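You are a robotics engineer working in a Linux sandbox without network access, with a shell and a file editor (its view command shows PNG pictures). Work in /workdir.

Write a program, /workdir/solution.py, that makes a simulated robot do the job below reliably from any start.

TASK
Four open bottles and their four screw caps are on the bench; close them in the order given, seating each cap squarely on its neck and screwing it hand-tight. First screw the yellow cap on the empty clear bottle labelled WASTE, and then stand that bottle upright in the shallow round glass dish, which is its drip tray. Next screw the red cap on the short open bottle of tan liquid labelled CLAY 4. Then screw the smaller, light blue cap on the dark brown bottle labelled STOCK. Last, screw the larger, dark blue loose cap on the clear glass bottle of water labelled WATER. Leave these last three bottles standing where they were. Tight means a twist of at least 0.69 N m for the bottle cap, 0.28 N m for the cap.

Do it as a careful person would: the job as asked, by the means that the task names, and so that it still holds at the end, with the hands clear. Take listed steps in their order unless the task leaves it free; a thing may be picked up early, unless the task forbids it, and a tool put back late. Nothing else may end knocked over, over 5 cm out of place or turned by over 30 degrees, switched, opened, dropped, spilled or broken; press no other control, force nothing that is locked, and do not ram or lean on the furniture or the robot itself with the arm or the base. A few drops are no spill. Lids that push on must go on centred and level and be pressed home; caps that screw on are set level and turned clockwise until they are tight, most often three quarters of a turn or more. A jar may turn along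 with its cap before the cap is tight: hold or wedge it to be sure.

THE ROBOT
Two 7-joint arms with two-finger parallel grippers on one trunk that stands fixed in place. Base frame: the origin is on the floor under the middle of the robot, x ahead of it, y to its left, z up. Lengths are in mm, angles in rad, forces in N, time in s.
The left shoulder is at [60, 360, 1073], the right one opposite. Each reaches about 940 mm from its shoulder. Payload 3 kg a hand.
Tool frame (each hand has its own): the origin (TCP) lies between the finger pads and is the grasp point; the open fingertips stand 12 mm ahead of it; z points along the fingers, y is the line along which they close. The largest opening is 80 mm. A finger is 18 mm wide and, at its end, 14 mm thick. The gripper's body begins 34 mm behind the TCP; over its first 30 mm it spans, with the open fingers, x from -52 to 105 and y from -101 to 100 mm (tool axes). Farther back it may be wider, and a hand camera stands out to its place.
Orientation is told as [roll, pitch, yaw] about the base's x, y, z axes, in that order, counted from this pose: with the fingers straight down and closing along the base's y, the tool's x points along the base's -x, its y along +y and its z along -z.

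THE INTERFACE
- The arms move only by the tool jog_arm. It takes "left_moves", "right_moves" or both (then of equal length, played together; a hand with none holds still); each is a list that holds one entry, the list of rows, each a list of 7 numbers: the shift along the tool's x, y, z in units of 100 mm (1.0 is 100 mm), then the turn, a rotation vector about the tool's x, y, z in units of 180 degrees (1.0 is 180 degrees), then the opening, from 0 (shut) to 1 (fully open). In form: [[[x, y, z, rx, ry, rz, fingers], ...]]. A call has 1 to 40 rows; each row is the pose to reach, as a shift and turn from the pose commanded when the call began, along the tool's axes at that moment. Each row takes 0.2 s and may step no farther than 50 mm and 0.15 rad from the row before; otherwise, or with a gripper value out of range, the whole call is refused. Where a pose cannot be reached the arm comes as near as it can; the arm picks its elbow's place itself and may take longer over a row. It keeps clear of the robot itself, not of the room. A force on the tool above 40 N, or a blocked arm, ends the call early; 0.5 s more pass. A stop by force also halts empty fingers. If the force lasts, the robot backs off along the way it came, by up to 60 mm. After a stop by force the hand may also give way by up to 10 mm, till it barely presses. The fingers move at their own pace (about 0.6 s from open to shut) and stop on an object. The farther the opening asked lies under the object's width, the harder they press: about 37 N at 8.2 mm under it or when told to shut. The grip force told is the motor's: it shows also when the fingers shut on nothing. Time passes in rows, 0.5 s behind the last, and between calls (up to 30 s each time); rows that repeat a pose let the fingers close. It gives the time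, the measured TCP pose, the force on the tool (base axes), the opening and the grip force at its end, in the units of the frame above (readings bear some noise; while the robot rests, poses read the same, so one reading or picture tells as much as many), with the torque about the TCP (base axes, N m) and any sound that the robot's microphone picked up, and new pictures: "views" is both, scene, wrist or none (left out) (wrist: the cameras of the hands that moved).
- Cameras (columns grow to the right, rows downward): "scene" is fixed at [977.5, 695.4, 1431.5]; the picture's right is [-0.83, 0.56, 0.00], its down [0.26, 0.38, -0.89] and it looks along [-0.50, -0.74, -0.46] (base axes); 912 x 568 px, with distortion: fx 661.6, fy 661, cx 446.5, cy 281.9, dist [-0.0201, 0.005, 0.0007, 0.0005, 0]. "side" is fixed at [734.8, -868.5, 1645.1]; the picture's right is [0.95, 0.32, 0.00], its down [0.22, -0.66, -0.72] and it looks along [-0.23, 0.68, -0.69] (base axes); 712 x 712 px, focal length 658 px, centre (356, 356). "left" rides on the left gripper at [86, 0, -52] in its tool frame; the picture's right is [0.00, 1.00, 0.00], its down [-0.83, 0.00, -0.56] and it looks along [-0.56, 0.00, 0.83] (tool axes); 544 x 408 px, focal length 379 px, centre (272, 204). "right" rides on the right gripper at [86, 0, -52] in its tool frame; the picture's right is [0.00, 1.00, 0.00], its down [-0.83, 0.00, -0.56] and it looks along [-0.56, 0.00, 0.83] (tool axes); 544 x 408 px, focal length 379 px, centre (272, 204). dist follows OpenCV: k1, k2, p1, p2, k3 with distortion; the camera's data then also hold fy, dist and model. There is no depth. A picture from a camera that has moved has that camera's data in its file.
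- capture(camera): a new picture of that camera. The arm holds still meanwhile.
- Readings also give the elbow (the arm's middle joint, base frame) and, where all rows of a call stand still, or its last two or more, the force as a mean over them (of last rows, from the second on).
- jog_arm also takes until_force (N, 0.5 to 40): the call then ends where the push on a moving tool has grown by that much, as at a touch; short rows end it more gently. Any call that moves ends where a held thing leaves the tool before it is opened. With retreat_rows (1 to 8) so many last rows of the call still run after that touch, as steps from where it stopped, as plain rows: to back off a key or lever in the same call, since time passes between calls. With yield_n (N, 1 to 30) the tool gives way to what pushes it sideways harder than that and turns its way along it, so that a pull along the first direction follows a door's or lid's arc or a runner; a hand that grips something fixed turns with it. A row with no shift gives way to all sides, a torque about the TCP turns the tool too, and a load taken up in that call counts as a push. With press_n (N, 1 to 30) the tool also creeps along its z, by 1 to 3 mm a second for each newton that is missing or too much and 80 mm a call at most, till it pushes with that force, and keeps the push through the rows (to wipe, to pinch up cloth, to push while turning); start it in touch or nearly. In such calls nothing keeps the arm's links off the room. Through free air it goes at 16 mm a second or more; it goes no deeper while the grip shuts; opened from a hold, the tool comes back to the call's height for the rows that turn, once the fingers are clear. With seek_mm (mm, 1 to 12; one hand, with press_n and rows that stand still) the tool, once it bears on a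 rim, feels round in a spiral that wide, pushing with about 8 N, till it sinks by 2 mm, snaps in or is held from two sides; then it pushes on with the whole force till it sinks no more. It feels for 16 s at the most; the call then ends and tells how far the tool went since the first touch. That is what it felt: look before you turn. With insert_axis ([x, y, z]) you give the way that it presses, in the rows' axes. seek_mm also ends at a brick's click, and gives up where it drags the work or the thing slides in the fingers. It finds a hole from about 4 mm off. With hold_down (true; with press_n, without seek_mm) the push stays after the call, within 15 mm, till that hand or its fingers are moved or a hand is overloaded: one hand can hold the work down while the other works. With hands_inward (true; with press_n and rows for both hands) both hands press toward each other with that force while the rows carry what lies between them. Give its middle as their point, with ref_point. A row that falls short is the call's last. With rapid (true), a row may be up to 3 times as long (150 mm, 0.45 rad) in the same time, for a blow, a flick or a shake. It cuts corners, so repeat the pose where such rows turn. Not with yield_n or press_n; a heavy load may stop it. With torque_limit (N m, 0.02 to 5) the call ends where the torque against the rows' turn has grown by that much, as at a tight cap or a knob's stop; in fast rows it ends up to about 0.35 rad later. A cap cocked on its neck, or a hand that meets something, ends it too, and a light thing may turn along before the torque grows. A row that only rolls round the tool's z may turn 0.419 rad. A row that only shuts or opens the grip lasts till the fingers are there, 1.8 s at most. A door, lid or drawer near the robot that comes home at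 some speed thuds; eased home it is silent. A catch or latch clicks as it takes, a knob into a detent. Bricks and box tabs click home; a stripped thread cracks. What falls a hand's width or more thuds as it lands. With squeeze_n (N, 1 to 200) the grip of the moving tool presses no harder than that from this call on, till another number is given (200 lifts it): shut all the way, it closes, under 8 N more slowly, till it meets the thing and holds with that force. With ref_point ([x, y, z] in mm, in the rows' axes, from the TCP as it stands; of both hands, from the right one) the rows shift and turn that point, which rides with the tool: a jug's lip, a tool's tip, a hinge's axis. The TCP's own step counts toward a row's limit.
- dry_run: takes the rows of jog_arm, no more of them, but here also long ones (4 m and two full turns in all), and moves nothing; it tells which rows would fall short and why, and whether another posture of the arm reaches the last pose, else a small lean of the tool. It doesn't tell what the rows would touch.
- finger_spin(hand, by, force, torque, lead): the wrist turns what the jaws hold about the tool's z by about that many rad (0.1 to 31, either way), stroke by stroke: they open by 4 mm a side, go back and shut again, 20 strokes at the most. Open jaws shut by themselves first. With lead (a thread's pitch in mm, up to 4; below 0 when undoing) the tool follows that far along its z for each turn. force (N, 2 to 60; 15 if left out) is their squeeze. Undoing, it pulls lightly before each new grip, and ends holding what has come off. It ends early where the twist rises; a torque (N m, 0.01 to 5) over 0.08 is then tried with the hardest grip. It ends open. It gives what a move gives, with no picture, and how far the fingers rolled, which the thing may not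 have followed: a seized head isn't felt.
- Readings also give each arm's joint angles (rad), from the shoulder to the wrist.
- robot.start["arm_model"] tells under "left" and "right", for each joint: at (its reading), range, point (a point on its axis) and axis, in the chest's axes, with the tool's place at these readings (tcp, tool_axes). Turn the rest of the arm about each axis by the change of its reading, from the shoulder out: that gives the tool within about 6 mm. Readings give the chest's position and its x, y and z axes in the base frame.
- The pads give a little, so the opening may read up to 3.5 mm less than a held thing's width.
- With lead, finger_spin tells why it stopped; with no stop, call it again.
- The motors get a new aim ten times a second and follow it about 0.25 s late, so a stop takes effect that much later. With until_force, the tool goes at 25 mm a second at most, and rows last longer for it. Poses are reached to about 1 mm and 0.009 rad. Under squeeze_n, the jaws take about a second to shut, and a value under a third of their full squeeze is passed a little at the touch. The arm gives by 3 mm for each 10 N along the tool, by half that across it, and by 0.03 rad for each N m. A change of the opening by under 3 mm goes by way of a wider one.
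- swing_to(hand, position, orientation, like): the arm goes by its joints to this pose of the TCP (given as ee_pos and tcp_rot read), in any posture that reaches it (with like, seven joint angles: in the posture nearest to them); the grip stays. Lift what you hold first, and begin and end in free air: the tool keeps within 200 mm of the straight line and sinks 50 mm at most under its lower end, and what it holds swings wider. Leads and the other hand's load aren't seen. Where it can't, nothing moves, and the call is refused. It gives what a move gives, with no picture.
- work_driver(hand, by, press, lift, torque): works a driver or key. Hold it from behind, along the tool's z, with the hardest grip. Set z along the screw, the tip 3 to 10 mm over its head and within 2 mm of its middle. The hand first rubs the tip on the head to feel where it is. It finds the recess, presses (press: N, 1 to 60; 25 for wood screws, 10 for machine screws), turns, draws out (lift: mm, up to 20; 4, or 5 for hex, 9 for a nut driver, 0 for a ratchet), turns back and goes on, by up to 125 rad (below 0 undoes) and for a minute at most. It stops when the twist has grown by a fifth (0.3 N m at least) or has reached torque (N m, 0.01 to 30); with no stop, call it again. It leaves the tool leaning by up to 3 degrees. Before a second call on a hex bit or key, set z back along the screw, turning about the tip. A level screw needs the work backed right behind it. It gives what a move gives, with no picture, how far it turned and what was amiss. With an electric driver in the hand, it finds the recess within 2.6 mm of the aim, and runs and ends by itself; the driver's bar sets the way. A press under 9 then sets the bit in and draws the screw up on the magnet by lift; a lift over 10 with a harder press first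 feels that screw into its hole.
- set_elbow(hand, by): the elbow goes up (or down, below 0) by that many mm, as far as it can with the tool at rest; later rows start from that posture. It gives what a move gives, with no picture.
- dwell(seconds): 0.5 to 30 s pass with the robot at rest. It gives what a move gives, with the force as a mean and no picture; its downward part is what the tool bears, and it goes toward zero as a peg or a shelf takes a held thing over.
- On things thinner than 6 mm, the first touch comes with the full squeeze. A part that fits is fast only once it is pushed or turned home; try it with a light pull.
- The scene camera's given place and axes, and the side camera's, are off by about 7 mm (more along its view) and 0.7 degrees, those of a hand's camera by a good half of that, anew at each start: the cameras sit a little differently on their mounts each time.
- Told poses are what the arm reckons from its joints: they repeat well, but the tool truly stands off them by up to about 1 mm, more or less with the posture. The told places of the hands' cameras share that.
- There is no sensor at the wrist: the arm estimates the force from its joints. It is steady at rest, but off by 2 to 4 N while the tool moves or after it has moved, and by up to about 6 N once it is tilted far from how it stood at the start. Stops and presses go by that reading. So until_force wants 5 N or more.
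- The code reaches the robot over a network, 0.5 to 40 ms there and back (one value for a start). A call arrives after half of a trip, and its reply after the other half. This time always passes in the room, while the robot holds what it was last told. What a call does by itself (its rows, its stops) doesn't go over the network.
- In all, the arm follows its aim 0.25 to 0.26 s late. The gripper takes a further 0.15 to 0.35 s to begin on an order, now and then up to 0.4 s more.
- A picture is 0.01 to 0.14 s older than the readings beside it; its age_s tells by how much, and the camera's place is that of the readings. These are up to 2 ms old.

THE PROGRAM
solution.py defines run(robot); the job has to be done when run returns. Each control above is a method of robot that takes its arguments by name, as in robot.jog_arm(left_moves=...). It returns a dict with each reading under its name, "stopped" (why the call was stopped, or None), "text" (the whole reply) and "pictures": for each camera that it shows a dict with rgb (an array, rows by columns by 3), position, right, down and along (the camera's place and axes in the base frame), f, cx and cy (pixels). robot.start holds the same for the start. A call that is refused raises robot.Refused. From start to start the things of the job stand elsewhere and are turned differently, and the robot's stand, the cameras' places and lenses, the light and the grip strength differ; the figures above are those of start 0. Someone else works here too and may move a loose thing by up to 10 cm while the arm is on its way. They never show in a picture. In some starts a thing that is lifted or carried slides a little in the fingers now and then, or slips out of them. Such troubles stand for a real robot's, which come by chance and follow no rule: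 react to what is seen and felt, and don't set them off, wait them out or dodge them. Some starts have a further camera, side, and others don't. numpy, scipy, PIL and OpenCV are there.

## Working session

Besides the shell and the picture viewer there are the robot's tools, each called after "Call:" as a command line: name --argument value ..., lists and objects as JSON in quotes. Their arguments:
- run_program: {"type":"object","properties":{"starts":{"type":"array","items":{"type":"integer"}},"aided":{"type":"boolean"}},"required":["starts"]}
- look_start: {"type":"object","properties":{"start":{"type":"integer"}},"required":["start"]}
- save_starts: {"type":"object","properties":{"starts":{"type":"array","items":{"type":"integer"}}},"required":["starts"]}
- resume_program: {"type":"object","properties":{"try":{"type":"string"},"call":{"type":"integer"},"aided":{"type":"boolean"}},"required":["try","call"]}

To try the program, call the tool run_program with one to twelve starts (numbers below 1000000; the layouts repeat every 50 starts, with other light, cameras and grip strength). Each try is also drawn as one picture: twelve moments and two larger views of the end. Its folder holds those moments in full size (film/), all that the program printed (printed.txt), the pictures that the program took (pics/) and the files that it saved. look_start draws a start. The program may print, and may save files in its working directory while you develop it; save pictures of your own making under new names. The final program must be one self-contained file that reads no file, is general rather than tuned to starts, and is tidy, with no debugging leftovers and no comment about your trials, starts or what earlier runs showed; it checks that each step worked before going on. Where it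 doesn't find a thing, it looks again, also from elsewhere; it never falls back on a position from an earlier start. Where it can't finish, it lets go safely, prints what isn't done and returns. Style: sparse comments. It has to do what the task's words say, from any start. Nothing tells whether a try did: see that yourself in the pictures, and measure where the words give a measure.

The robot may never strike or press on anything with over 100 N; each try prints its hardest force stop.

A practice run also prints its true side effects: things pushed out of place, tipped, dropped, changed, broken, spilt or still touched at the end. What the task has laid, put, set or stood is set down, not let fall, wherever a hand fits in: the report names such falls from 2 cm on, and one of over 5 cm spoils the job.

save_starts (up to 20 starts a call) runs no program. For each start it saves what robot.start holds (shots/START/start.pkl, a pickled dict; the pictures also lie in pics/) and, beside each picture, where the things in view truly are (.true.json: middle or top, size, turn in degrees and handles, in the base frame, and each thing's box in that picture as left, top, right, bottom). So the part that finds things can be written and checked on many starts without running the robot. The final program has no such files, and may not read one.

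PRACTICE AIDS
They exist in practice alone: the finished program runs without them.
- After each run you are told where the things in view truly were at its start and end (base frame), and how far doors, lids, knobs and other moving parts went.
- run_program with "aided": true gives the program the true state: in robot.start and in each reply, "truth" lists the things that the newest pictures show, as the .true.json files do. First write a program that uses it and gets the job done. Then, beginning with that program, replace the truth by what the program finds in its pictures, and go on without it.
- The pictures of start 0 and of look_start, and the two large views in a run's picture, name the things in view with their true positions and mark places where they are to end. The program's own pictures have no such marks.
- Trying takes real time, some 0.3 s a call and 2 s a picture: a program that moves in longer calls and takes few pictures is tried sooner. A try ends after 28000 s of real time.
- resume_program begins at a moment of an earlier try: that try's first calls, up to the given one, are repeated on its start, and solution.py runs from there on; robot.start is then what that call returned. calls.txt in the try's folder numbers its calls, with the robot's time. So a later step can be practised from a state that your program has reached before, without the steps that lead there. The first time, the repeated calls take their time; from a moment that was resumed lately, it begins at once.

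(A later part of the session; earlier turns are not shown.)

```bash
cd /workdir && cat src/p0_head.py src/p1_vision.py
```

```text
"""Screws four caps on four bottles and stands the waste bottle in its dish."""
import heapq
import itertools
import math
from collections import namedtuple

import cv2
import numpy as np
from scipy import ndimage
from scipy.optimize import least_squares
from scipy.spatial import cKDTree
from scipy.spatial.transform import Rotation as Rot

BENCH = 900.0
UP = np.array([0.0, 0.0, 1.0])
TOOL_DOWN = np.diag([-1.0, 1.0, -1.0])

# Things are bodies of revolution. A profile lists (radius, height); a single pair is a visible ring.
# A colour is a box of log(red / green), log(blue / green) and brightness, against the bench's grey.
# thread is the level at which a cap's rim meets a bottle's thread.
Kind = namedtuple('Kind', 'radius height colour body neck ring thread', defaults=(None, None, None))
GLASS = [(33.5, 0.6), (35.0, 5.0), (34.9, 96.5), (32.6, 100.0), (29.3, 107.0)]
GLASS_NECK = [(21.6, 120.0), (20.6, 140.1)]
WIDE_CAP = [(28.5, 0.0), (27.0, 21.0), (25.4, 25.7)]
KINDS = {
    'yellow cap': Kind(28.5, 26, ((0.0, 0.3), (-4.0, -0.55), (0.2, 9)), WIDE_CAP),
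    'red cap': Kind(28.5, 31, ((0.45, 4.0), (-0.08, 0.5), (0.15, 9)), [(28.4, 0.1), (27.0, 26.0), (25.3, 30.7)]),
    'light blue cap': Kind(23.5, 26, ((-0.45, -0.08), (0.25, 0.66), (0.25, 9)), [(23.7, 0.4), (23.6, 25.1)]),
    'dark blue cap': Kind(28.5, 26, ((-0.8, 0.0), (0.55, 4.0), (0.15, 9)), WIDE_CAP),
    'CLAY 4 bottle': Kind(32, 114, ((0.07, 0.28), (-0.42, -0.09), (0.4, 9)),
                          [(29.2, 3.8), (30.0, 5.3), (29.3, 68.6), (27.9, 73.9)],
                          [(21.8, 96.0), (20.6, 114.3)], [(18.7, 92.2)], 89.7),
    'STOCK bottle': Kind(35, 136, ((0.04, 1.0), (-0.15, 0.15), (0.0, 0.42)),
                         [(33.9, 2.5), (35.0, 4.9), (34.7, 85.6), (32.6, 93.0)],
                         [(18.3, 112.0), (18.3, 136.1)], None, 120.4),
    'WASTE bottle': Kind(35, 140, ((-0.2, -0.04), (-0.09, -0.012), (0.2, 1.3)), GLASS, GLASS_NECK, None, 121),
    'WATER bottle': Kind(35, 140, ((-0.2, -0.035), (-0.02, 0.05), (0.3, 1.6)), GLASS, GLASS_NECK, [(32.8, 77.1)], 121),
    'dish': Kind(44, 14, None, None, None, [(43.4, 12.5)]),
}


def unit(v):
    return v / np.maximum(np.linalg.norm(v, axis=-1, keepdims=True), 1e-9)


def dot(a, b):
    return (a * b).sum(-1)


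def wrap(a):
    return (a + math.pi) % (2 * math.pi) - math.pi


def heading(angle):
    return np.array([math.cos(angle), math.sin(angle)])


def above(xy, height):
    return np.array([xy[0], xy[1], BENCH + height])


def distance(a, b):
    return float(np.hypot(a[0] - b[0], a[1] - b[1]))


class Thing:
    def __init__(self, name, xy=None):
        self.name, self.kind, self.xy = name, KINDS[name], xy
        self.foot = 0.0
        self.cap, self.cap_level = None, 0.0
        self.astray = self.threaded = self.occupied = False

    @property
    def top(self):
        return self.foot + (self.cap_level + self.cap.kind.height if self.cap else self.kind.height)

    def profiles(self):
        kind = self.kind
        head = [(r, z + self.cap_level) for r, z in self.cap.kind.body] if self.cap else kind.neck
        ring = None if self.cap and kind.ring and kind.ring[0][1] > self.cap_level - 10 else kind.ring
        return [p for p in (kind.body, head, ring) if p]

    def cylinders(self):
        """The solid as (radius, top) pairs."""
        if not self.kind.neck:
            return [(self.kind.radius, self.top)]
        head = self.cap.kind.radius if self.cap else self.kind.neck[0][0] + 1
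        return [(self.kind.radius, self.foot + self.kind.height - 32), (head, self.top)]

    def at(self, xy):
        twin = Thing(self.name, np.array(xy, float))
        twin.foot, twin.cap, twin.cap_level = self.foot, self.cap, self.cap_level
        return twin


def contour(profile, foot, eye):
    """The closed curve on a convex profile that an eye above it sees as its outline."""
    r, z = np.array(profile).T
    phi = np.linspace(0, 2 * math.pi, 73)
    radial = np.stack([np.cos(phi), np.sin(phi), 0 * phi], 1)
    sight = eye - foot
    k = np.argmax((r - (radial @ sight)[:, None]) / np.maximum(sight[2] - z, 1.0), 1)
    return foot + radial * r[k, None] + np.outer(z[k], UP)


class View:
    """A hand camera's picture. mount, shared by the camera's views, corrects its told place."""

    def __init__(self, picture, mount, tcp, tool, opening):
        self.mount = mount
        self.told_place = np.array(picture['position'], float)
        self.told_axes = np.array([picture['right'], picture['down'], picture['along']], float)
        self.f, self.centre = picture['f'], np.array([picture['cx'], picture['cy']]) - 0.5
        rgb = np.asarray(picture['rgb'], np.float32)
        self.size = np.array(rgb.shape[1::-1])
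        self.blocked = np.zeros(rgb.shape[:2], np.uint8)
        for side in (1, -1):
            finger = [(x, side * (opening / 2 + y), z) for x in (-13, 14)
                      for y, z in ((-7, 18), (20, 18), (-7, -34), (36, -34))]
            self.fill(self.blocked, tcp + np.array(finger) @ tool.T)
        soft = cv2.GaussianBlur(rgb, (0, 0), 1.5) + 1
        pixels = soft[::3, ::3][self.blocked[::3, ::3] == 0]
        pixels = pixels[pixels.min(1) >= 0.75 * np.percentile(pixels.min(1), 88)]
        grey = np.median(pixels, 0)
        self.image = cv2.GaussianBlur(rgb, (0, 0), 0.8) / grey
        soft = soft / grey + 0.03
        self.tone = np.dstack([np.log(soft[..., 0] / soft[..., 1]), np.log(soft[..., 2] / soft[..., 1]), soft.max(2)])

    def pose(self, nudge=0.0):
        mount = self.mount + nudge
        return (self.told_place + mount[:3] @ self.told_axes,
                Rot.from_rotvec(mount[3:] / 500).as_matrix() @ self.told_axes)

    @property
    def eye(self):
        return self.told_place + self.mount[:3] @ self.told_axes

    def project(self, points, nudge=0.0):
        place, axes = self.pose(nudge)
        d = (points - place) @ axes.T
        return self.centre + np.clip(self.f * d[..., :2] / np.maximum(d[..., 2:], 1.0), -9e3, 9e3)

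    def fill(self, mask, points):
        cv2.fillConvexPoly(mask, cv2.convexHull(np.rint(self.project(points)).astype(np.int32)), 1)

    def lookup(self, image, uv, outside):
        cell = np.rint(uv).astype(int)
        inside = ((cell >= 3) & (cell < self.size - 3)).all(-1)
        cell = cell * inside[..., None]
        return np.where(inside, image[cell[..., 1], cell[..., 0]], outside)

    def sample(self, image, points, mask):
        uv = self.project(points)
        return self.lookup(image, uv, 0)[self.lookup(mask, uv, 1) == 0]

    def coloured(self, colour, slack=0.0):
        low, high = np.float32(np.transpose(colour) + slack * np.outer([-1, 1], [1, 1, 0]))
        return ((self.tone >= low) & (self.tone <= high)).all(2)

    def bare(self, things):
        """The plain areas that reach in between the things: bare bench."""
        soft = np.log(cv2.GaussianBlur(self.image, (0, 0), 1.2) + 0.1)
        slope = np.hypot(cv2.Sobel(soft, -1, 1, 0), cv2.Sobel(soft, -1, 0, 1)).max(2) / 8
        plain = (slope < 0.016) & self.coloured(((-0.1, 0.1), (-0.1, 0.1), (0.5, 9))) & (self.blocked == 0)
        count, labels = cv2.connectedComponents(cv2.erode(plain.astype(np.uint8), np.ones((5, 5), np.uint8)))
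        between = np.zeros_like(self.blocked)
        feet = np.array([above(thing.xy, 0) for thing in things])
        feet = feet[(feet - self.eye) @ self.told_axes[2] > 60]
        if len(feet) > 2:
            self.fill(between, feet)
        overlap = np.bincount(labels[between > 0], minlength=count)
        return (overlap[labels] > 300) & (labels > 0)

    def faces(self, thing):
        return (above(thing.xy, thing.top) - self.eye) @ self.told_axes[2] > 45

    def contours(self, thing):
        return [contour(p, above(thing.xy, thing.foot), self.eye) for p in thing.profiles()]

    def hidden(self, things, behind):
        """Pixels covered by the fingers and by the things in front of `behind`."""
        mask = self.blocked.copy()
        for thing in filter(self.faces, things):
            nearer = distance(thing.xy, self.eye) < distance(behind.xy, self.eye) and thing.foot > behind.foot - 50
            if thing.name != behind.name and thing.kind.body and (nearer or thing.foot > behind.foot):
                for curve in self.contours(thing):
                    self.fill(mask, curve)
        return cv2.dilate(mask, np.ones((7, 7), np.uint8))

    def outline(self, thing, hidden):
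        """Visible points on a thing's edges, their normals in the picture, and their share of all."""
        if not self.faces(thing):
            return np.zeros((0, 3)), np.zeros((0, 2)), 0.0
        profiles, curves = thing.profiles(), self.contours(thing)
        points, normals, total = [], [], 0
        for i, curve in enumerate(curves):
            uv = self.project(curve)
            length = np.r_[0, np.cumsum(np.linalg.norm(np.diff(uv, axis=0), axis=1))]
            t = np.interp(np.arange(0, length[-1] - 1, max(3, length[-1] / 200)), length, np.arange(len(uv)))
            j = t.astype(int)
            p = curve[j] + (t - j)[:, None] * (curve[j + 1] - curve[j])
            own = np.zeros_like(hidden)
            for k, other in enumerate(curves):
                if k != i and len(profiles[k]) > 1 and (len(profiles[i]) > 1 or thing.cap and k == 1):
                    if not (thing.cap and i == 1):
                        self.fill(own, other)
            here = self.project(p)
            edge = self.lookup(cv2.dilate(own, np.ones((5, 5), np.uint8)), here, 0) == 0
            seen = edge & (self.lookup(hidden, here, 1) == 0)
            total += edge.sum()
            points.append(p[seen])
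            normals.append((unit(uv[j + 1] - uv[j])[:, ::-1] * [1, -1])[seen])
        points = np.concatenate(points)
        return points, np.concatenate(normals), len(points) / max(total, 1)

    def edges(self, thing, uv, normals, reach, contrast=0.045):
        """Offsets and strengths (0 to 1) of the edges that cross each normal; thin glass shows as dark lines."""
        steps = np.arange(-reach - 3, reach + 4)
        line = uv[:, None] + steps[:, None] * normals[:, None]
        along = (normals[:, ::-1] * [-1, 1])[:, None]
        strips = [cv2.remap(self.image, (line + k * along).astype(np.float32), None, cv2.INTER_LINEAR,
                            borderMode=cv2.BORDER_REPLICATE) for k in (-2, -1, 0, 1, 2)]
        mean = sum(strips) / 5
        if thing.kind.body:
            slope = np.linalg.norm(mean[:, 3:-1] - mean[:, 1:-3], axis=2)
        else:
            slope = (mean[:, 4:] + mean[:, :-4] - 2 * mean[:, 2:-2]).mean(2)
        askew = np.linalg.norm(strips[4] - strips[0], axis=2)[:, 3:-3] / 2
        left, mid, right = slope[:, :-2], slope[:, 1:-1], slope[:, 2:]
        peak = (mid > left) & (mid >= right) & (askew < 0.5 * mid)
        shift = np.clip(0.5 * (left - right) / np.minimum(left - 2 * mid + right, -1e-6), -0.5, 0.5)
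        return steps[3:-3] + shift, peak * np.clip((mid - 0.015) / contrast, 0, 1)

    def nearest_edges(self, thing, uv, normals, reach, **options):
        offset, strength = self.edges(thing, uv, normals, reach, **options)
        strength = strength / (1 + (3 * offset / reach) ** 2)
        best = np.arange(len(uv)), strength.argmax(1)
        return offset[best], strength[best]

    def evidence(self, thing, others, slack):
        """(share of the thing in view, how well its edges show, how well its colour shows)."""
        hidden = self.hidden(others, thing)
        points, normals, share = self.outline(thing, hidden)
        if len(points) < 12:
            return 0.0, 0.0, 0.0
        offset, strength = self.edges(thing, self.project(points), normals, 3)
        edge = (strength * np.exp(-0.5 * (offset / 1.5) ** 2)).max(1).mean()
        if not thing.kind.colour:
            return share, edge, 1.0
        core = np.zeros_like(hidden)
        self.fill(core, contour(thing.kind.body, above(thing.xy, thing.foot), self.eye))
        match = self.coloured(thing.kind.colour, slack)
        if thing.cap:
            lid = np.zeros_like(hidden)
            self.fill(lid, self.contours(thing)[1])
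            core, match = core | lid, np.where(lid, self.coloured(thing.cap.kind.colour), match)
        core = (core > 0) & (hidden == 0)
        return share, edge, (match & core).sum() / max(core.sum(), 1)


def belief(thing, views, others, slack=0.0):
    """(how much of the thing the views cover, 0 to 1 for how well it shows at its place)."""
    share, edge, colour = np.array([v.evidence(thing, others, slack) for v in views]).T
    weight = share ** 2 / max((share ** 2).sum(), 1e-9)
    return share.max(), float(weight @ (edge * np.minimum(colour / 0.4, 1)))


def snap(thing, views, others, span=18):
    """Moves a thing to the place nearby where most edges agree with its outline."""
    grid = np.mgrid[-span:span + 0.1:1.0, -span:span + 0.1:1.0].reshape(2, -1).T
    score = np.zeros(len(grid))
    for view in views:
        points, normals, _ = view.outline(thing, view.hidden(others, thing))
        if len(points) < 12:
            continue
        uv = view.project(points)
        gain = np.array([dot(view.project(points + e) - uv, normals) for e in np.eye(3)[:2]])
        shifts = np.rint(grid @ gain).astype(int)
        reach = int(np.abs(shifts).max())
        strength = ndimage.gaussian_filter1d(view.edges(thing, uv, normals, reach)[1], 1.2, axis=1)
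        score += strength[np.arange(len(uv)), shifts + reach].sum(1)
    if score.max() > 0:
        thing.xy = thing.xy + grid[score.argmax()]


def refine(things, views, others, reaches=(5, 3, 2, 2), mounts=()):
    """Fits the things' places, and the given camera mounts, to the edges in the views."""
    first = 2 * len(things)
    for reach in reaches:
        size = first + 6 * len(mounts)
        normal = np.diag(np.r_[np.full(first, 0.02), np.full(size - first, 0.4)])
        rhs = np.r_[np.zeros(first), -0.4 * np.ravel(mounts)]
        for view in views:
            slots = [first + 6 * k for k, m in enumerate(mounts) if m is view.mount]
            for i, thing in enumerate(things):
                points, normals, _ = view.outline(thing, view.hidden(others, thing))
                if len(points) < 12:
                    continue
                uv = view.project(points)
                offset, weight = view.nearest_edges(thing, uv, normals, reach)
                if (weight > 0).mean() < 0.35:
                    continue
                moved = [view.project(points + e) for e in np.eye(3)[:2]]
                columns = [2 * i, 2 * i + 1]
                for slot in slots:
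                    moved += [view.project(points, e) for e in np.eye(6)]
                    columns += range(slot, slot + 6)
                jacobian = np.array([dot(m - uv, normals) for m in moved])
                normal[np.ix_(columns, columns)] += (jacobian * weight) @ jacobian.T
                rhs[columns] += jacobian @ (weight * offset)
        step = np.linalg.solve(normal, rhs)
        for i, thing in enumerate(things):
            thing.xy = thing.xy + step[2 * i:2 * i + 2]
        for k, mount in enumerate(mounts):
            mount += step[first + 6 * k:first + 6 * k + 6]


def calibrate(things, views, mounts):
    """Seeks each thing in each view by itself, then fits places and mounts till these sightings agree."""
    def misfit(x):
        for part, values in zip([thing.xy for thing in things] + mounts, np.split(x, cuts)):
            part[:] = values
        misses = [(view.project(above(thing.xy, 0.7 * thing.top)) - uv) / 2 for view, thing, uv in sightings]
        return np.concatenate(misses + [mount / 6 for mount in mounts])

    cuts = np.cumsum([2] * len(things) + [6] * len(mounts))[:-1]
    for span in (20, 7):
        sightings = []
        for view in views:
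            for thing in things:
                twin = thing.at(thing.xy)
                snap(twin, [view], things, span)
                refine([twin], [view], things, (5,))
                covered, score = belief(twin, [view], things)
                if covered > 0.5 and score > 0.2:
                    sightings.append((view, thing, view.project(above(twin.xy, 0.7 * thing.top))))
        misfit(least_squares(misfit, np.concatenate([thing.xy for thing in things] + mounts), loss='soft_l1',
                             max_nfev=25).x)
    refine(things, views, things, (6, 4, 3, 2, 2), mounts)


def square_to(axis, hint):
    """Two unit vectors square to the axis, the first as near to the hint as may be."""
    first = unit(hint - (hint @ axis) * axis)
    return np.array([first, np.cross(axis, first)])


def cap_edges(kind, middle, axis, eye):
    """Points on the edges that an eye sees of a cap in any pose, and the edges' directions there."""
    sight = eye - middle
    plane = square_to(axis, sight)
    limb = math.acos(min(kind.radius / max(sight @ plane[0], 1), 1))
    curves, corners = [], []
    for radius, z in np.array(kind.body)[[0, -1]] - [0, kind.height / 2]:
        span = math.pi if (sight @ axis - z) * z > 0 else limb
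        phi = np.r_[np.linspace(-span, span, int(12 * span) + 2), -limb, limb]
        ring = middle + z * axis + radius * np.c_[np.cos(phi), np.sin(phi)] @ plane
        curves.append(ring[:-2])
        corners.append(ring[-2:])
    curves += [np.linspace(a, b, 8) for a, b in zip(*corners) if limb > 0.7]
    return np.concatenate([(c[1:] + c[:-1]) / 2 for c in curves]), np.concatenate([np.diff(c, axis=0) for c in curves])


def fit_cap(cap, middle, axis, views, masks, reaches=(9, 6, 4, 3, 2), free=(1, 1, 1, 1, 1)):
    """Fits a cap's x, y, z, yaw and lean to the edges outside the masks; gives (match from 0 to 1, middle, axis)."""
    for reach in reaches:
        rows, misses, weights = [], [], []
        turns = square_to(axis, UP + [1e-3, 0, 0]) / 30
        for view, mask in zip(views, masks):
            points, along = cap_edges(cap.kind, middle, axis, view.eye)
            uv = view.project(points)
            seen = view.lookup(mask, uv, 1) == 0
            normals = unit(view.project(points + along) - uv)[:, ::-1] * [1, -1]
            offset, weight = view.nearest_edges(cap, uv, normals, reach, contrast=0.35)
            moves = [*np.eye(3), *(np.cross(turn, points - middle) for turn in turns)]
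            rows.append(np.transpose([dot(view.project(points + move) - uv, normals) for move in moves])[seen])
            misses.append(offset[seen])
            weights.append(weight[seen])
        rows, misses, weights = map(np.concatenate, (rows, misses, weights))
        damping = np.diag(np.where(free, 0.5, 1e9))
        step = np.linalg.solve((rows.T * weights) @ rows + damping, rows.T @ (weights * misses))
        middle, axis = middle + step[:3], unit(axis + np.cross(step[3:] @ turns, axis))
    return weights.sum() / max(len(weights), 30 * len(views)), middle, axis


class Grid:
    """Square cells over the ground that the arms can cover."""

    def __init__(self, cell):
        self.cell, self.corner = cell, np.array([-100.0, -1150.0])
        self.shape = (int(1250 / cell), int(2300 / cell))
        self.xy = self.corner + cell * np.moveaxis(np.indices(self.shape), 0, -1)

    def level(self, height):
        return np.dstack([self.xy, np.full(self.shape, BENCH + height)])

    def index(self, xy):
        cell = np.clip(np.rint((xy[..., :2] - self.corner) / self.cell).astype(int), 0, np.array(self.shape) - 1)
        return cell[..., 0], cell[..., 1]


def candidates(thing, views, count):
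    """Likely places of a thing, by its colour or, if it has none, by its ring."""
    grid = Grid(5.0 if thing.kind.colour else 2.5)
    votes, looks = np.zeros(grid.shape), np.zeros(grid.shape)
    for view in views:
        if thing.kind.colour:
            low, high = thing.kind.body[0][1], thing.kind.body[-1][1]
            low = min(thing.kind.ring[0][1], high) - 30 if thing.kind.ring else low
            layers = [(thing.kind.colour, np.linspace(low, high, 5)[1:4])]
            if thing.cap:
                layers = [(thing.cap.kind.colour, thing.cap_level + np.array([6, 13, 20]))]
            for colour, heights in layers:
                blur = 0.45 * thing.kind.radius * view.f / (view.eye[2] - BENCH + 60)
                match = cv2.GaussianBlur(view.coloured(colour).astype(np.float32), (0, 0), blur)
                for height in heights:
                    uv = view.project(grid.level(thing.foot + height))
                    seen = view.lookup(view.blocked, uv, 1) == 0
                    votes += seen * view.lookup(match, uv, 0)
                    looks += seen
        else:
            radius, height = thing.kind.ring[0]
            grey = view.image.mean(2)
            line = np.abs(cv2.GaussianBlur(grey, (0, 0), 0.8) - cv2.GaussianBlur(grey, (0, 0), 2.5))
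            line = cv2.GaussianBlur(np.minimum(line, 0.04) / 0.04, (0, 0), 1.0)
            uv = view.project(grid.level(height))
            seen = (view.lookup(view.blocked, uv, 1) == 0).astype(np.float32)
            line = seen * view.lookup(line, uv, 0).astype(np.float32)
            r = grid.cell * np.hypot(*np.mgrid[-26:27, -26:27])
            ring, beside = np.abs(r - radius) < 2, np.abs(np.abs(r - radius) - 11) < 3
            kernel = (ring / ring.sum() - beside / beside.sum()).astype(np.float32)
            votes += 3 * cv2.filter2D(line, -1, kernel)
            looks += 3 * cv2.filter2D(seen, -1, (ring / ring.sum()).astype(np.float32))
    score = votes / (looks + 2)
    peaks = (score == ndimage.maximum_filter(score, int(45 / grid.cell))) & (score > 0.04)
    return grid.xy[peaks][np.argsort(-score[peaks])[:count]]


def find(thing, views, others, allowed=lambda xy: True):
    """The best supported (place, belief) of a thing in the views; other things' places are taken."""
    best = (None, 0.0)
    places = [xy for xy in candidates(thing, views, 30) if allowed(xy)]
    for xy in places[:4]:
        twin = thing.at(xy)
        snap(twin, views, others)
        refine([twin], views, others, (4, 2))
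        covered, score = belief(twin, views, others)
        taken = any(o.name != thing.name and o.kind.body and distance(o.xy, twin.xy) < 35 for o in others)
        if covered > 0.5 and not taken and score > best[1]:
            best = (twin.xy, score)
    return best


def resting_poses(kind, xy, level):
    """Ways in which a cap may lie, as (middle, axis, what is free, likelihood)."""
    ways = [(0.0, 1, (1, 1, 0, 0, 0), 1.0), (math.pi, 1, (1, 1, 0, 0, 0), 1.0), (math.pi / 2, 12, (1, 1, 1, 1, 0), 0.9),
            (0.6, 6, (1, 1, 1, 1, 1), 0.65), (math.pi - 0.6, 6, (1, 1, 1, 1, 1), 0.65)]
    for lean, count, free, likelihood in ways:
        middle = above(xy, level + kind.radius * math.sin(lean) + kind.height / 2 * abs(math.cos(lean)))
        for angle in np.arange(count) * 2 * math.pi / count:
            yield middle, np.r_[math.sin(lean) * heading(angle), math.cos(lean)], free, likelihood


def is_hollow(cap, middle, upward, views, masks):
    """Whether a cap's upper end is the open one: a top is brighter than the cap's side, an inner wall is not."""
    ratio, angles = 1.0, np.linspace(-0.9, 0.9, 15)
    for view, mask in zip(views, masks):
        arc = cap.kind.radius * np.c_[np.cos(angles), np.sin(angles)] @ square_to(upward, view.eye - middle)
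        face, side = (view.sample(view.tone[..., 2], middle + points, mask)
                      for points in (cap.kind.height / 2 * upward - 0.62 * arc, arc))
        if min(len(face), len(side)) > 3:
            ratio *= np.median(face) / np.median(side) / 1.05
    return ratio < 1


def find_fallen(cap, places, views, others):
    """The best supported (match, middle, axis) of a cap that lies anyhow near one of the places."""
    best = (0.0, None, None)
    colours = [view.coloured(cap.kind.colour) for view in views]
    for xy, level in places:
        twin = cap.at(xy)
        twin.foot = level
        masks = [view.hidden(others, twin) for view in views]
        for middle, axis, free, likelihood in resting_poses(cap.kind, xy, level):
            match, middle, axis = fit_cap(cap, middle, axis, views, masks, (14, 10, 7, 5, 3, 2), free)
            inner = middle + 0.6 * (cap_edges(cap.kind, middle, axis, views[-1].eye)[0] - middle)
            shown = np.concatenate([v.sample(colour, inner, mask) for v, colour, mask in zip(views, colours, masks)])
            match *= likelihood * min(shown.sum() / (0.5 * len(shown) + 1), 1)
            if match > best[0]:
                if abs(axis[2]) > 0.75:
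                    upward = axis * np.sign(axis[2])
                    axis = -upward if is_hollow(cap, middle, upward, views, masks) else upward
                best = (match, middle, axis)
    return best


class Bench:
    """Where the bench's top is, and how high other gear may stand on it."""
    LEVELS = np.arange(0, 141, 10.0)

    def __init__(self):
        self.grid = Grid(10.0)
        self.voxels = np.array([self.grid.level(height) for height in self.LEVELS], np.float32)
        self.empty, self.seen, self.cluttered = (np.zeros(self.voxels.shape[:3], bool) for _ in range(3))
        self.top = self.height = None

    def learn(self, views, things):
        """Space is empty where bare bench shows behind it."""
        masks = [view.bare(things) for view in views]
        if self.top is None:
            self.top = self.behind_edge(np.any([view.lookup(bare, view.project(self.voxels[0]), False)
                                                for view, bare in zip(views, masks)], 0))
        for view, bare in zip(views, masks):
            known = np.zeros_like(view.blocked)
            for thing in filter(view.faces, things):
                halo = [(thing.kind.radius + 18, 0), (thing.kind.radius + 6, thing.top - thing.foot)]
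                view.fill(known, contour(halo, above(thing.xy, thing.foot), view.eye))
            sorts = np.select([view.blocked > 0, bare, known > 0], [0, 1, 2], 3).astype(np.uint8)
            sort = view.lookup(sorts, view.project(self.voxels), 0)
            self.seen |= sort > 0
            self.empty |= sort == 1
            self.cluttered |= sort == 3
        for thing in things:
            if thing.foot < 5:
                self.empty[:, np.linalg.norm(self.grid.xy - thing.xy, axis=2) < thing.kind.radius + 28] = True
        self.height = self.heights()

    def behind_edge(self, bare):
        hull = cv2.convexHull(self.grid.xy[bare].astype(np.float32))
        corners = cv2.approxPolyDP(hull, 12, True)[:, 0]
        sides = np.roll(corners, -1, 0) - corners
        inward = unit(sides[:, ::-1] * [-1, 1])
        inward *= np.sign(dot(corners.mean(0) - corners, inward))[:, None]
        front = np.argmax(np.linalg.norm(sides, axis=1) * dot(unit(corners + sides / 2), inward))
        return (self.grid.xy - corners[front]) @ inward[front] > -5

    def heights(self):
        solid = self.top & ~self.empty & (self.cluttered | ~self.seen)
        footprint = ndimage.binary_opening(solid[0], np.ones((3, 3)))
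        solid &= ndimage.distance_transform_edt(~footprint) < 9
        height = (solid * (self.LEVELS + 5)[:, None, None]).max(0)
        return np.where(ndimage.binary_erosion(footprint & solid[-1], iterations=4), 215.0, height)
```

```bash
cd /workdir && cat src/p3_plan.py
```

```text
def box_points(x, y, z, pitch=8):
    axes = [np.linspace(a, b, int((b - a) / pitch) + 2) for a, b in (x, y, z)]
    points = np.stack(np.meshgrid(*axes, indexing='ij'), -1)
    shell = np.ones(points.shape[:3], bool)
    shell[1:-1, 1:-1, 1:-1] = False
    return points[shell]


CAMERA_PLACE = np.array([86.0, 0.0, -52.0])
CAMERA_AXES = np.array([[0.83, 0, 0.56], [0, 1, 0], [-0.56, 0, 0.83]])
PALM = np.concatenate([
    box_points((-20, 20), (-102, 102), (-55, -34)),
    box_points((-26, 26), (-104, 104), (-125, -55), 13),
    box_points((-33, 33), (-93, 93), (-152, -112), 14),
    box_points((-52, -28), (-17, 17), (-82, -45), 5),
    box_points((-13, 13), (-13, 13), (-13, 13), 4) @ CAMERA_AXES + [94, 0, -65],
    np.linspace((30, 0, -88), (80, 0, -68), 8),
    [(45 * math.cos(a), 45 * math.sin(a), z) for a in np.arange(0, 6.28, 0.314) for z in range(-260, -109, 15)]])
FINGER = np.concatenate([box_points((-9.5, 9.5), (0, 15), (-7, 12)), box_points((-10, 10), (4, 22), (-20, -7)),
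                         box_points((-11, 11), (10, 27), (-34, -20))])

OPEN = 80.0
AJAR = 72.0
BITE = 7.0
FIRST_TURN = math.radians(120)
HOLD_SHORT = 5.0
LOW_LIFT = 17.0
YAW_STEP = math.radians(10)
TILTS = np.radians([0, -10, 10, -20, 20, -28, 28])
STEEPEST = np.radians([-33, 45])
WRIST_REACH = (215.0, 703.0)

Stroke = namedtuple('Stroke', 'arm tilt first last')
Hold = namedtuple('Hold', 'arm azimuth height standoff posture')
Route = namedtuple('Route', 'arm tilt offset lift path')


def hand_points(tcp, tool, opening=OPEN):
    finger = FINGER + [0, opening / 2, 0]
    return tcp + np.concatenate([PALM, finger, finger * [1, -1, 1]]) @ tool.T


def from_above(yaw, tilt=0.0):
    return Rot.from_euler('xyz', [0, tilt, yaw]).as_matrix() @ TOOL_DOWN


def from_side(azimuth):
    ahead = np.r_[heading(azimuth), 0]
    return np.stack([UP, np.cross(ahead, UP), ahead], 1)


def hold_pose(xy, hold, back=HOLD_SHORT, height=None):
    return above(xy - back * heading(hold.azimuth), height or hold.height), from_side(hold.azimuth)


def hold_way(xy, hold):
    """The poses of a holding hand: high up, where it sees the bottle, down beside it, round it."""
    stations = [(90, 300), (90, 220), (hold.standoff, 205), (hold.standoff, 130), (hold.standoff, hold.height)]
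    return [hold_pose(xy, hold, *station) for station in stations] + [hold_pose(xy, hold)]


def longest_run(flags):
    edges = np.flatnonzero(np.diff(np.r_[0, np.asarray(flags, int), 0])).reshape(-1, 2)
    return max(edges, key=lambda run: run[1] - run[0], default=(0, 0))


class Planner:
    """Chooses grips, holds and routes that keep clear of the things and of the bench's other gear."""

    def __init__(self, arms, bench):
        self.arms, self.bench = arms, bench
        self.obstacles, self.tried = [], []

    def without(self, things, *left_out):
        self.obstacles = [t for t in things if t.name not in [x.name for x in left_out]]
        return self

    def gaps(self, points):
        gap = points[:, 2] - BENCH - self.bench.height[self.bench.grid.index(points)]
        for thing in self.obstacles:
            radial = np.hypot(points[:, 0] - thing.xy[0], points[:, 1] - thing.xy[1])
            for radius, top in thing.cylinders():
                gap = np.minimum(gap, np.maximum(radial - radius, points[:, 2] - BENCH - top))
        return gap

    def clear(self, tcp, tool, opening=OPEN, margin=3.5):
        return self.gaps(hand_points(tcp, tool, opening)).min() >= margin

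    def stroke(self, arm, xy, height, tilt, hold=None):
        """The longest clockwise sweep of a hand that grips from above."""
        yaws = arm.bearing(xy) + arm.yaw_offsets()
        tcp = above(xy, height)
        if hold:
            other = cKDTree(hand_points(*hold_pose(xy, hold)))
            centres, radii = hold.arm.chain.balls(hold.posture[-1])

        def free(yaw):
            tool = from_above(yaw, tilt)
            if not (arm.reaches(tcp, tool) and arm.reaches(tcp + 45 * UP, tool, 8) and self.clear(tcp, tool, AJAR)):
                return False
            if not hold:
                return True
            posture = arm.natural(tcp, tool)
            if posture is None or other.query(hand_points(tcp, tool), distance_upper_bound=9)[0].min() < 8:
                return False
            own, sizes = arm.chain.balls(posture)
            return (np.linalg.norm(own[:, None] - centres, axis=2) - sizes[:, None] - radii).min() > 25

        start, end = longest_run([free(yaw) for yaw in yaws])
        return Stroke(arm, tilt, yaws[end - 1], yaws[start]) if end > start else None

    def best_stroke(self, arms, xy, height, hold=None, least=0.6):
        best, best_worth = None, -math.inf
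        for tilt in TILTS:
            if best_worth >= 2.0 - 4 * abs(tilt):
                break
            for arm in arms:
                stroke = self.stroke(arm, xy, height, tilt, hold)
                if stroke and stroke.first - stroke.last >= least:
                    worth = min(stroke.first - stroke.last, 2.0) - 4 * abs(tilt)
                    if worth > best_worth:
                        best, best_worth = stroke, worth
        return best

    def grip_yaw(self, arm, thing, tilt):
        """The handiest yaw for taking a thing from above, or None."""
        tcp = above(thing.xy, thing.top - BITE)
        worth = {}
        for offset in arm.yaw_offsets():
            yaw = arm.bearing(thing.xy) + offset
            tool = from_above(yaw, tilt)
            if arm.reaches(tcp, tool) and arm.reaches(above(thing.xy, 160), tool, 8):
                points = hand_points(tcp, tool, AJAR)
                gaps = self.gaps(points)
                if gaps.min() >= 3.5 and (abs(tilt) < 0.5 or arm.at_ease(tcp, tool)):
                    worth[yaw] = gaps[gaps < points[:, 2] - BENCH].min(initial=20) - abs(offset)
        return max(worth, key=worth.get, default=None)

    def capping(self, cap, bottle, things):
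        """The yaw for taking a cap and the stroke for starting it on the bottle, or None."""
        height = bottle.kind.height
        for least, tilt in itertools.product((0.8, 0.4), TILTS):
            for arm in sorted(self.arms, key=lambda arm: max(arm.range_to(cap.xy), arm.range_to(bottle.xy))):
                yaw = self.without(things, cap).grip_yaw(arm, cap, tilt)
                stroke = yaw is not None and self.without(things, cap, bottle).stroke(arm, bottle.xy, height, tilt)
                if stroke and stroke.first - stroke.last > least:
                    first = max(arm.bearing(bottle.xy) + FIRST_TURN / 2, stroke.last + FIRST_TURN)
                    return yaw, stroke._replace(first=min(first, stroke.first))
        return None

    def holds(self, arm, xy):
        """Level grips round a bottle's body, the roomiest first."""
        found = []
        for azimuth in arm.bearing(xy) + np.radians(np.arange(-100, 101, 8)):
            if any(distance(xy, place) < 30 and abs(azimuth - angle) < 0.2 for place, angle in self.tried):
                continue
            for height in (58.0, 68.0):
                hold = Hold(arm, azimuth, height, 0, None)
                tcp, tool = hold_pose(xy, hold)
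                if distance(tcp - 207 * tool[:, 2], arm.chain.shoulder) > WRIST_REACH[1]:
                    break
                room = []
                for back in (HOLD_SHORT, 22, 40, 58):
                    points = hand_points(*hold_pose(xy, hold, back))
                    gaps = self.gaps(points)
                    if gaps.min() < 4.5:
                        break
                    room.append(gaps[gaps < points[:, 2] - BENCH].min(initial=25))
                    hold = hold._replace(standoff=back)
                if len(room) < 2:
                    continue
                postures, margin = self.hold_postures(xy, hold)
                if margin > 0.15:
                    worth = min(room) / 25 + hold.standoff / 58 + 2 * min(margin, 0.5)
                    found.append((worth, hold._replace(posture=postures)))
                break
        return [hold for _, hold in sorted(found, key=lambda pair: -pair[0])]

    def hold_postures(self, xy, hold):
        """Joint angles on the way down and in, and their least margin to the limits."""
        chain, other = hold.arm.chain, next(arm for arm in self.arms if arm is not hold.arm)
        options = [chain.postures(*pose, 120) for pose in hold_way(xy, hold)]
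        best = (None, 0.0)
        if not all(len(q) for q, _ in options):
            return best
        for q, margin in sorted(zip(*options[-1]), key=lambda pair: abs(pair[0][2]))[:8]:
            postures = [q]
            for others, margins in options[-2::-1]:
                steps = np.linalg.norm(others - postures[0], axis=1)
                k = steps.argmin()
                margin = min(margin, margins[k]) if steps[k] < 0.7 else 0
                postures.insert(0, others[k])
            margin = min(margin, q[3] - 0.6, q[5]) - 0.1 * abs(q[2])
            if margin > best[1]:
                centres, radii = chain.balls(q)
                apart = min(other.range_to(centre) - radius for centre, radius in zip(centres, radii)) > 130
                if apart and centres[0, 2] > BENCH + 200 and (self.gaps(centres) - radii)[:-2].min() > 12:
                    best = (postures, margin)
        return best

    def tightening(self, bottle, xy):
        """A hold for one hand and a stroke for the other, with the bottle at xy."""
        height = bottle.top - BITE
        for turner in sorted(self.arms, key=lambda arm: arm.range_to(xy)):
            holder = next(arm for arm in self.arms if arm is not turner)
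            if turner.range_to(xy) > 890:
                continue
            for hold in self.holds(holder, xy)[:4]:
                stroke = self.best_stroke([turner], xy, height, hold)
                if stroke:
                    return hold, stroke
        return None

    def room(self, thing, lift=0.0, overhang=False):
        """For each cell, the gap round a thing whose foot is there at this height."""
        grid, free = self.bench.grid, (self.bench.top | overhang) & (self.bench.height <= max(lift - 8, 0))
        gap = grid.cell * (ndimage.distance_transform_edt(free) - 0.5)
        for other in self.obstacles:
            if other.top > lift - 8:
                gap = np.minimum(gap, np.linalg.norm(grid.xy - other.xy, axis=2) - other.kind.radius)
        return gap - thing.kind.radius

    def spots(self, thing, near):
        """Free places on the bare bench, the near and roomy ones first."""
        places, room = self.bench.grid.xy[::2, ::2], self.room(thing)[::2, ::2]
        cost = np.linalg.norm(places - near, axis=2) + 12 * np.maximum(27 - room, 0)
        return places[room > 14][np.argsort(cost[room > 14])[:500]]

    def path(self, start, goal, room, risk=0.0):
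        """A short way through the cells with room, which prefers wide gaps and low risk."""
        grid = self.bench.grid
        toll = np.where(room > 4, 1 + (np.maximum(32 - room, 0) / 9) ** 2 + risk, math.inf)
        first, last = (tuple(int(i) for i in grid.index(np.asarray(p))) for p in (start, goal))
        for end in (first, last):
            way_out = (np.linalg.norm(grid.xy - grid.xy[end], axis=2) < 55) & (room >= room[end])
            toll[way_out] = np.minimum(toll[way_out], 30)
        queue, came = [(0.0, first, None)], {}
        while queue and last not in came:
            cost, cell, parent = heapq.heappop(queue)
            if cell in came:
                continue
            came[cell] = parent
            for di, dj in ((1, 0), (0, 1), (-1, 0), (0, -1), (1, 1), (1, -1), (-1, 1), (-1, -1)):
                to = (cell[0] + di, cell[1] + dj)
                if to not in came and 0 <= to[0] < grid.shape[0] and 0 <= to[1] < grid.shape[1] and toll[to] < 99:
                    heapq.heappush(queue, (cost + math.hypot(di, dj) * toll[to], to, cell))
        if last not in came:
            return None
        cells = [last]
        while came[cells[-1]]:
            cells.append(came[cells[-1]])
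        path = np.array([start] + [grid.xy[c] for c in cells[-2:0:-1]] + [goal])
        for _ in range(3):
            path[1:-1] = (path[:-2] + 2 * path[1:-1] + path[2:]) / 4
        return path

    def route(self, thing, goal, arms, least_lift=LOW_LIFT):
        """How one of the arms can carry a thing to the goal, as low and as upright as may be."""
        if self.room(thing, overhang=True)[self.bench.grid.index(goal)] < -7:
            return None
        height = thing.top - BITE
        width = 2 * thing.cylinders()[-1][0]
        risk = np.clip(-self.room(thing) / 6, 0, 6)
        for lift, overhang in ((least_lift, False), (46.0, False), (46.0, True), (165.0, False)):
            room = self.room(thing, lift, overhang)
            for tilt in TILTS:
                for arm in arms:
                    ranges = np.linalg.norm(self.bench.grid.xy - arm.chain.shoulder[:2], axis=2)
                    ends = [arm.range_to(thing.xy), arm.range_to(goal)]
                    path = None
                    for offset in sorted(arm.yaw_offsets(), key=abs):
                        poses = [(above(xy, height), from_above(arm.bearing(xy) + offset, tilt))
                                 for xy in (thing.xy, goal)]
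                        if not all(arm.reaches(p, R) and arm.reaches(p + max(lift, 45) * UP, R, 8)
                                   and self.clear(p, R, AJAR) for p, R in poses):
                            continue
                        if path is None:
                            span = (ranges < max(*ends, 740) + 5) & (ranges > min(*ends, 400) - 5)
                            path = self.path(thing.xy, goal, np.where(span, room, -math.inf), risk)
                        if path is None:
                            break
                        if all(self.clear(above(xy, height + lift), from_above(arm.bearing(xy) + offset, tilt), width)
                               for xy in path):
                            return Route(arm, tilt, offset, lift, path)
        return None

    def ferry(self, arm, goal, height, yaw, tilt):
        """Poses that bring the cap in the hand to the goal over bare bench, no higher than need be."""
        cap = arm.load
        level, *angles = arm.station()[2:]
        path = self.path(arm.tcp[:2], goal, np.maximum(self.room(cap) - 15, 5))
        turn = np.array([yaw - arm.bearing(goal), tilt]) - angles
        shares = np.linspace(0, 1, len(path) + int(np.abs(turn).sum() / 0.2))
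        path = np.transpose([np.interp(shares, np.linspace(0, 1, len(path)), part) for part in path.T])
        rim = box_points((-28, 28), (-28, 28), (-27, -26))
        level, stops = level + 22, []
        for xy, (offset, lean) in zip(path, angles + np.outer(shares, turn)):
            while level < max(height, 195):
                tcp, tool = above(xy, level), from_above(arm.bearing(xy) + offset, lean)
                if self.clear(tcp, tool, arm.width, 14) and self.gaps(tcp + rim).min() > 14:
                    break
                level += 10
            stops.append((level, xy, offset, lean))
        stops.append((height, *stops[-1][1:]))
        return [arm.within_reach(arm.bearing(xy), arm.range_to(xy), pair[1][0], offset, lean)
                for pair in zip(stops, stops[1:]) for _, xy, offset, lean in pair]

    def fallen_grip(self, tcp, axis):
        """Arm, yaw and tilt for taking a cap across its axis and as squarely as may be, or None."""
        worth = {}
        for arm in self.arms:
            offsets = arm.yaw_offsets()
            if abs(axis[2]) < 0.99:
                first = (math.atan2(axis[1], axis[0]) - arm.bearing(tcp) - offsets[0]) % math.pi
                offsets = np.arange(offsets[0] + first, offsets[-1], math.pi)
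            for offset in offsets:
                yaw = arm.bearing(tcp) + offset
                for tilt in np.r_[TILTS, STEEPEST]:
                    tool = from_above(yaw, tilt)
                    if arm.reaches(tcp + 60 * UP, tool) and self.clear(tcp, tool, AJAR) and arm.at_ease(tcp, tool):
                        worth[arm, yaw, tilt] = -tool[:, 2] @ axis - abs(offset) / 200 - arm.range_to(tcp) / 8000
        return max(worth, key=worth.get, default=None)
```

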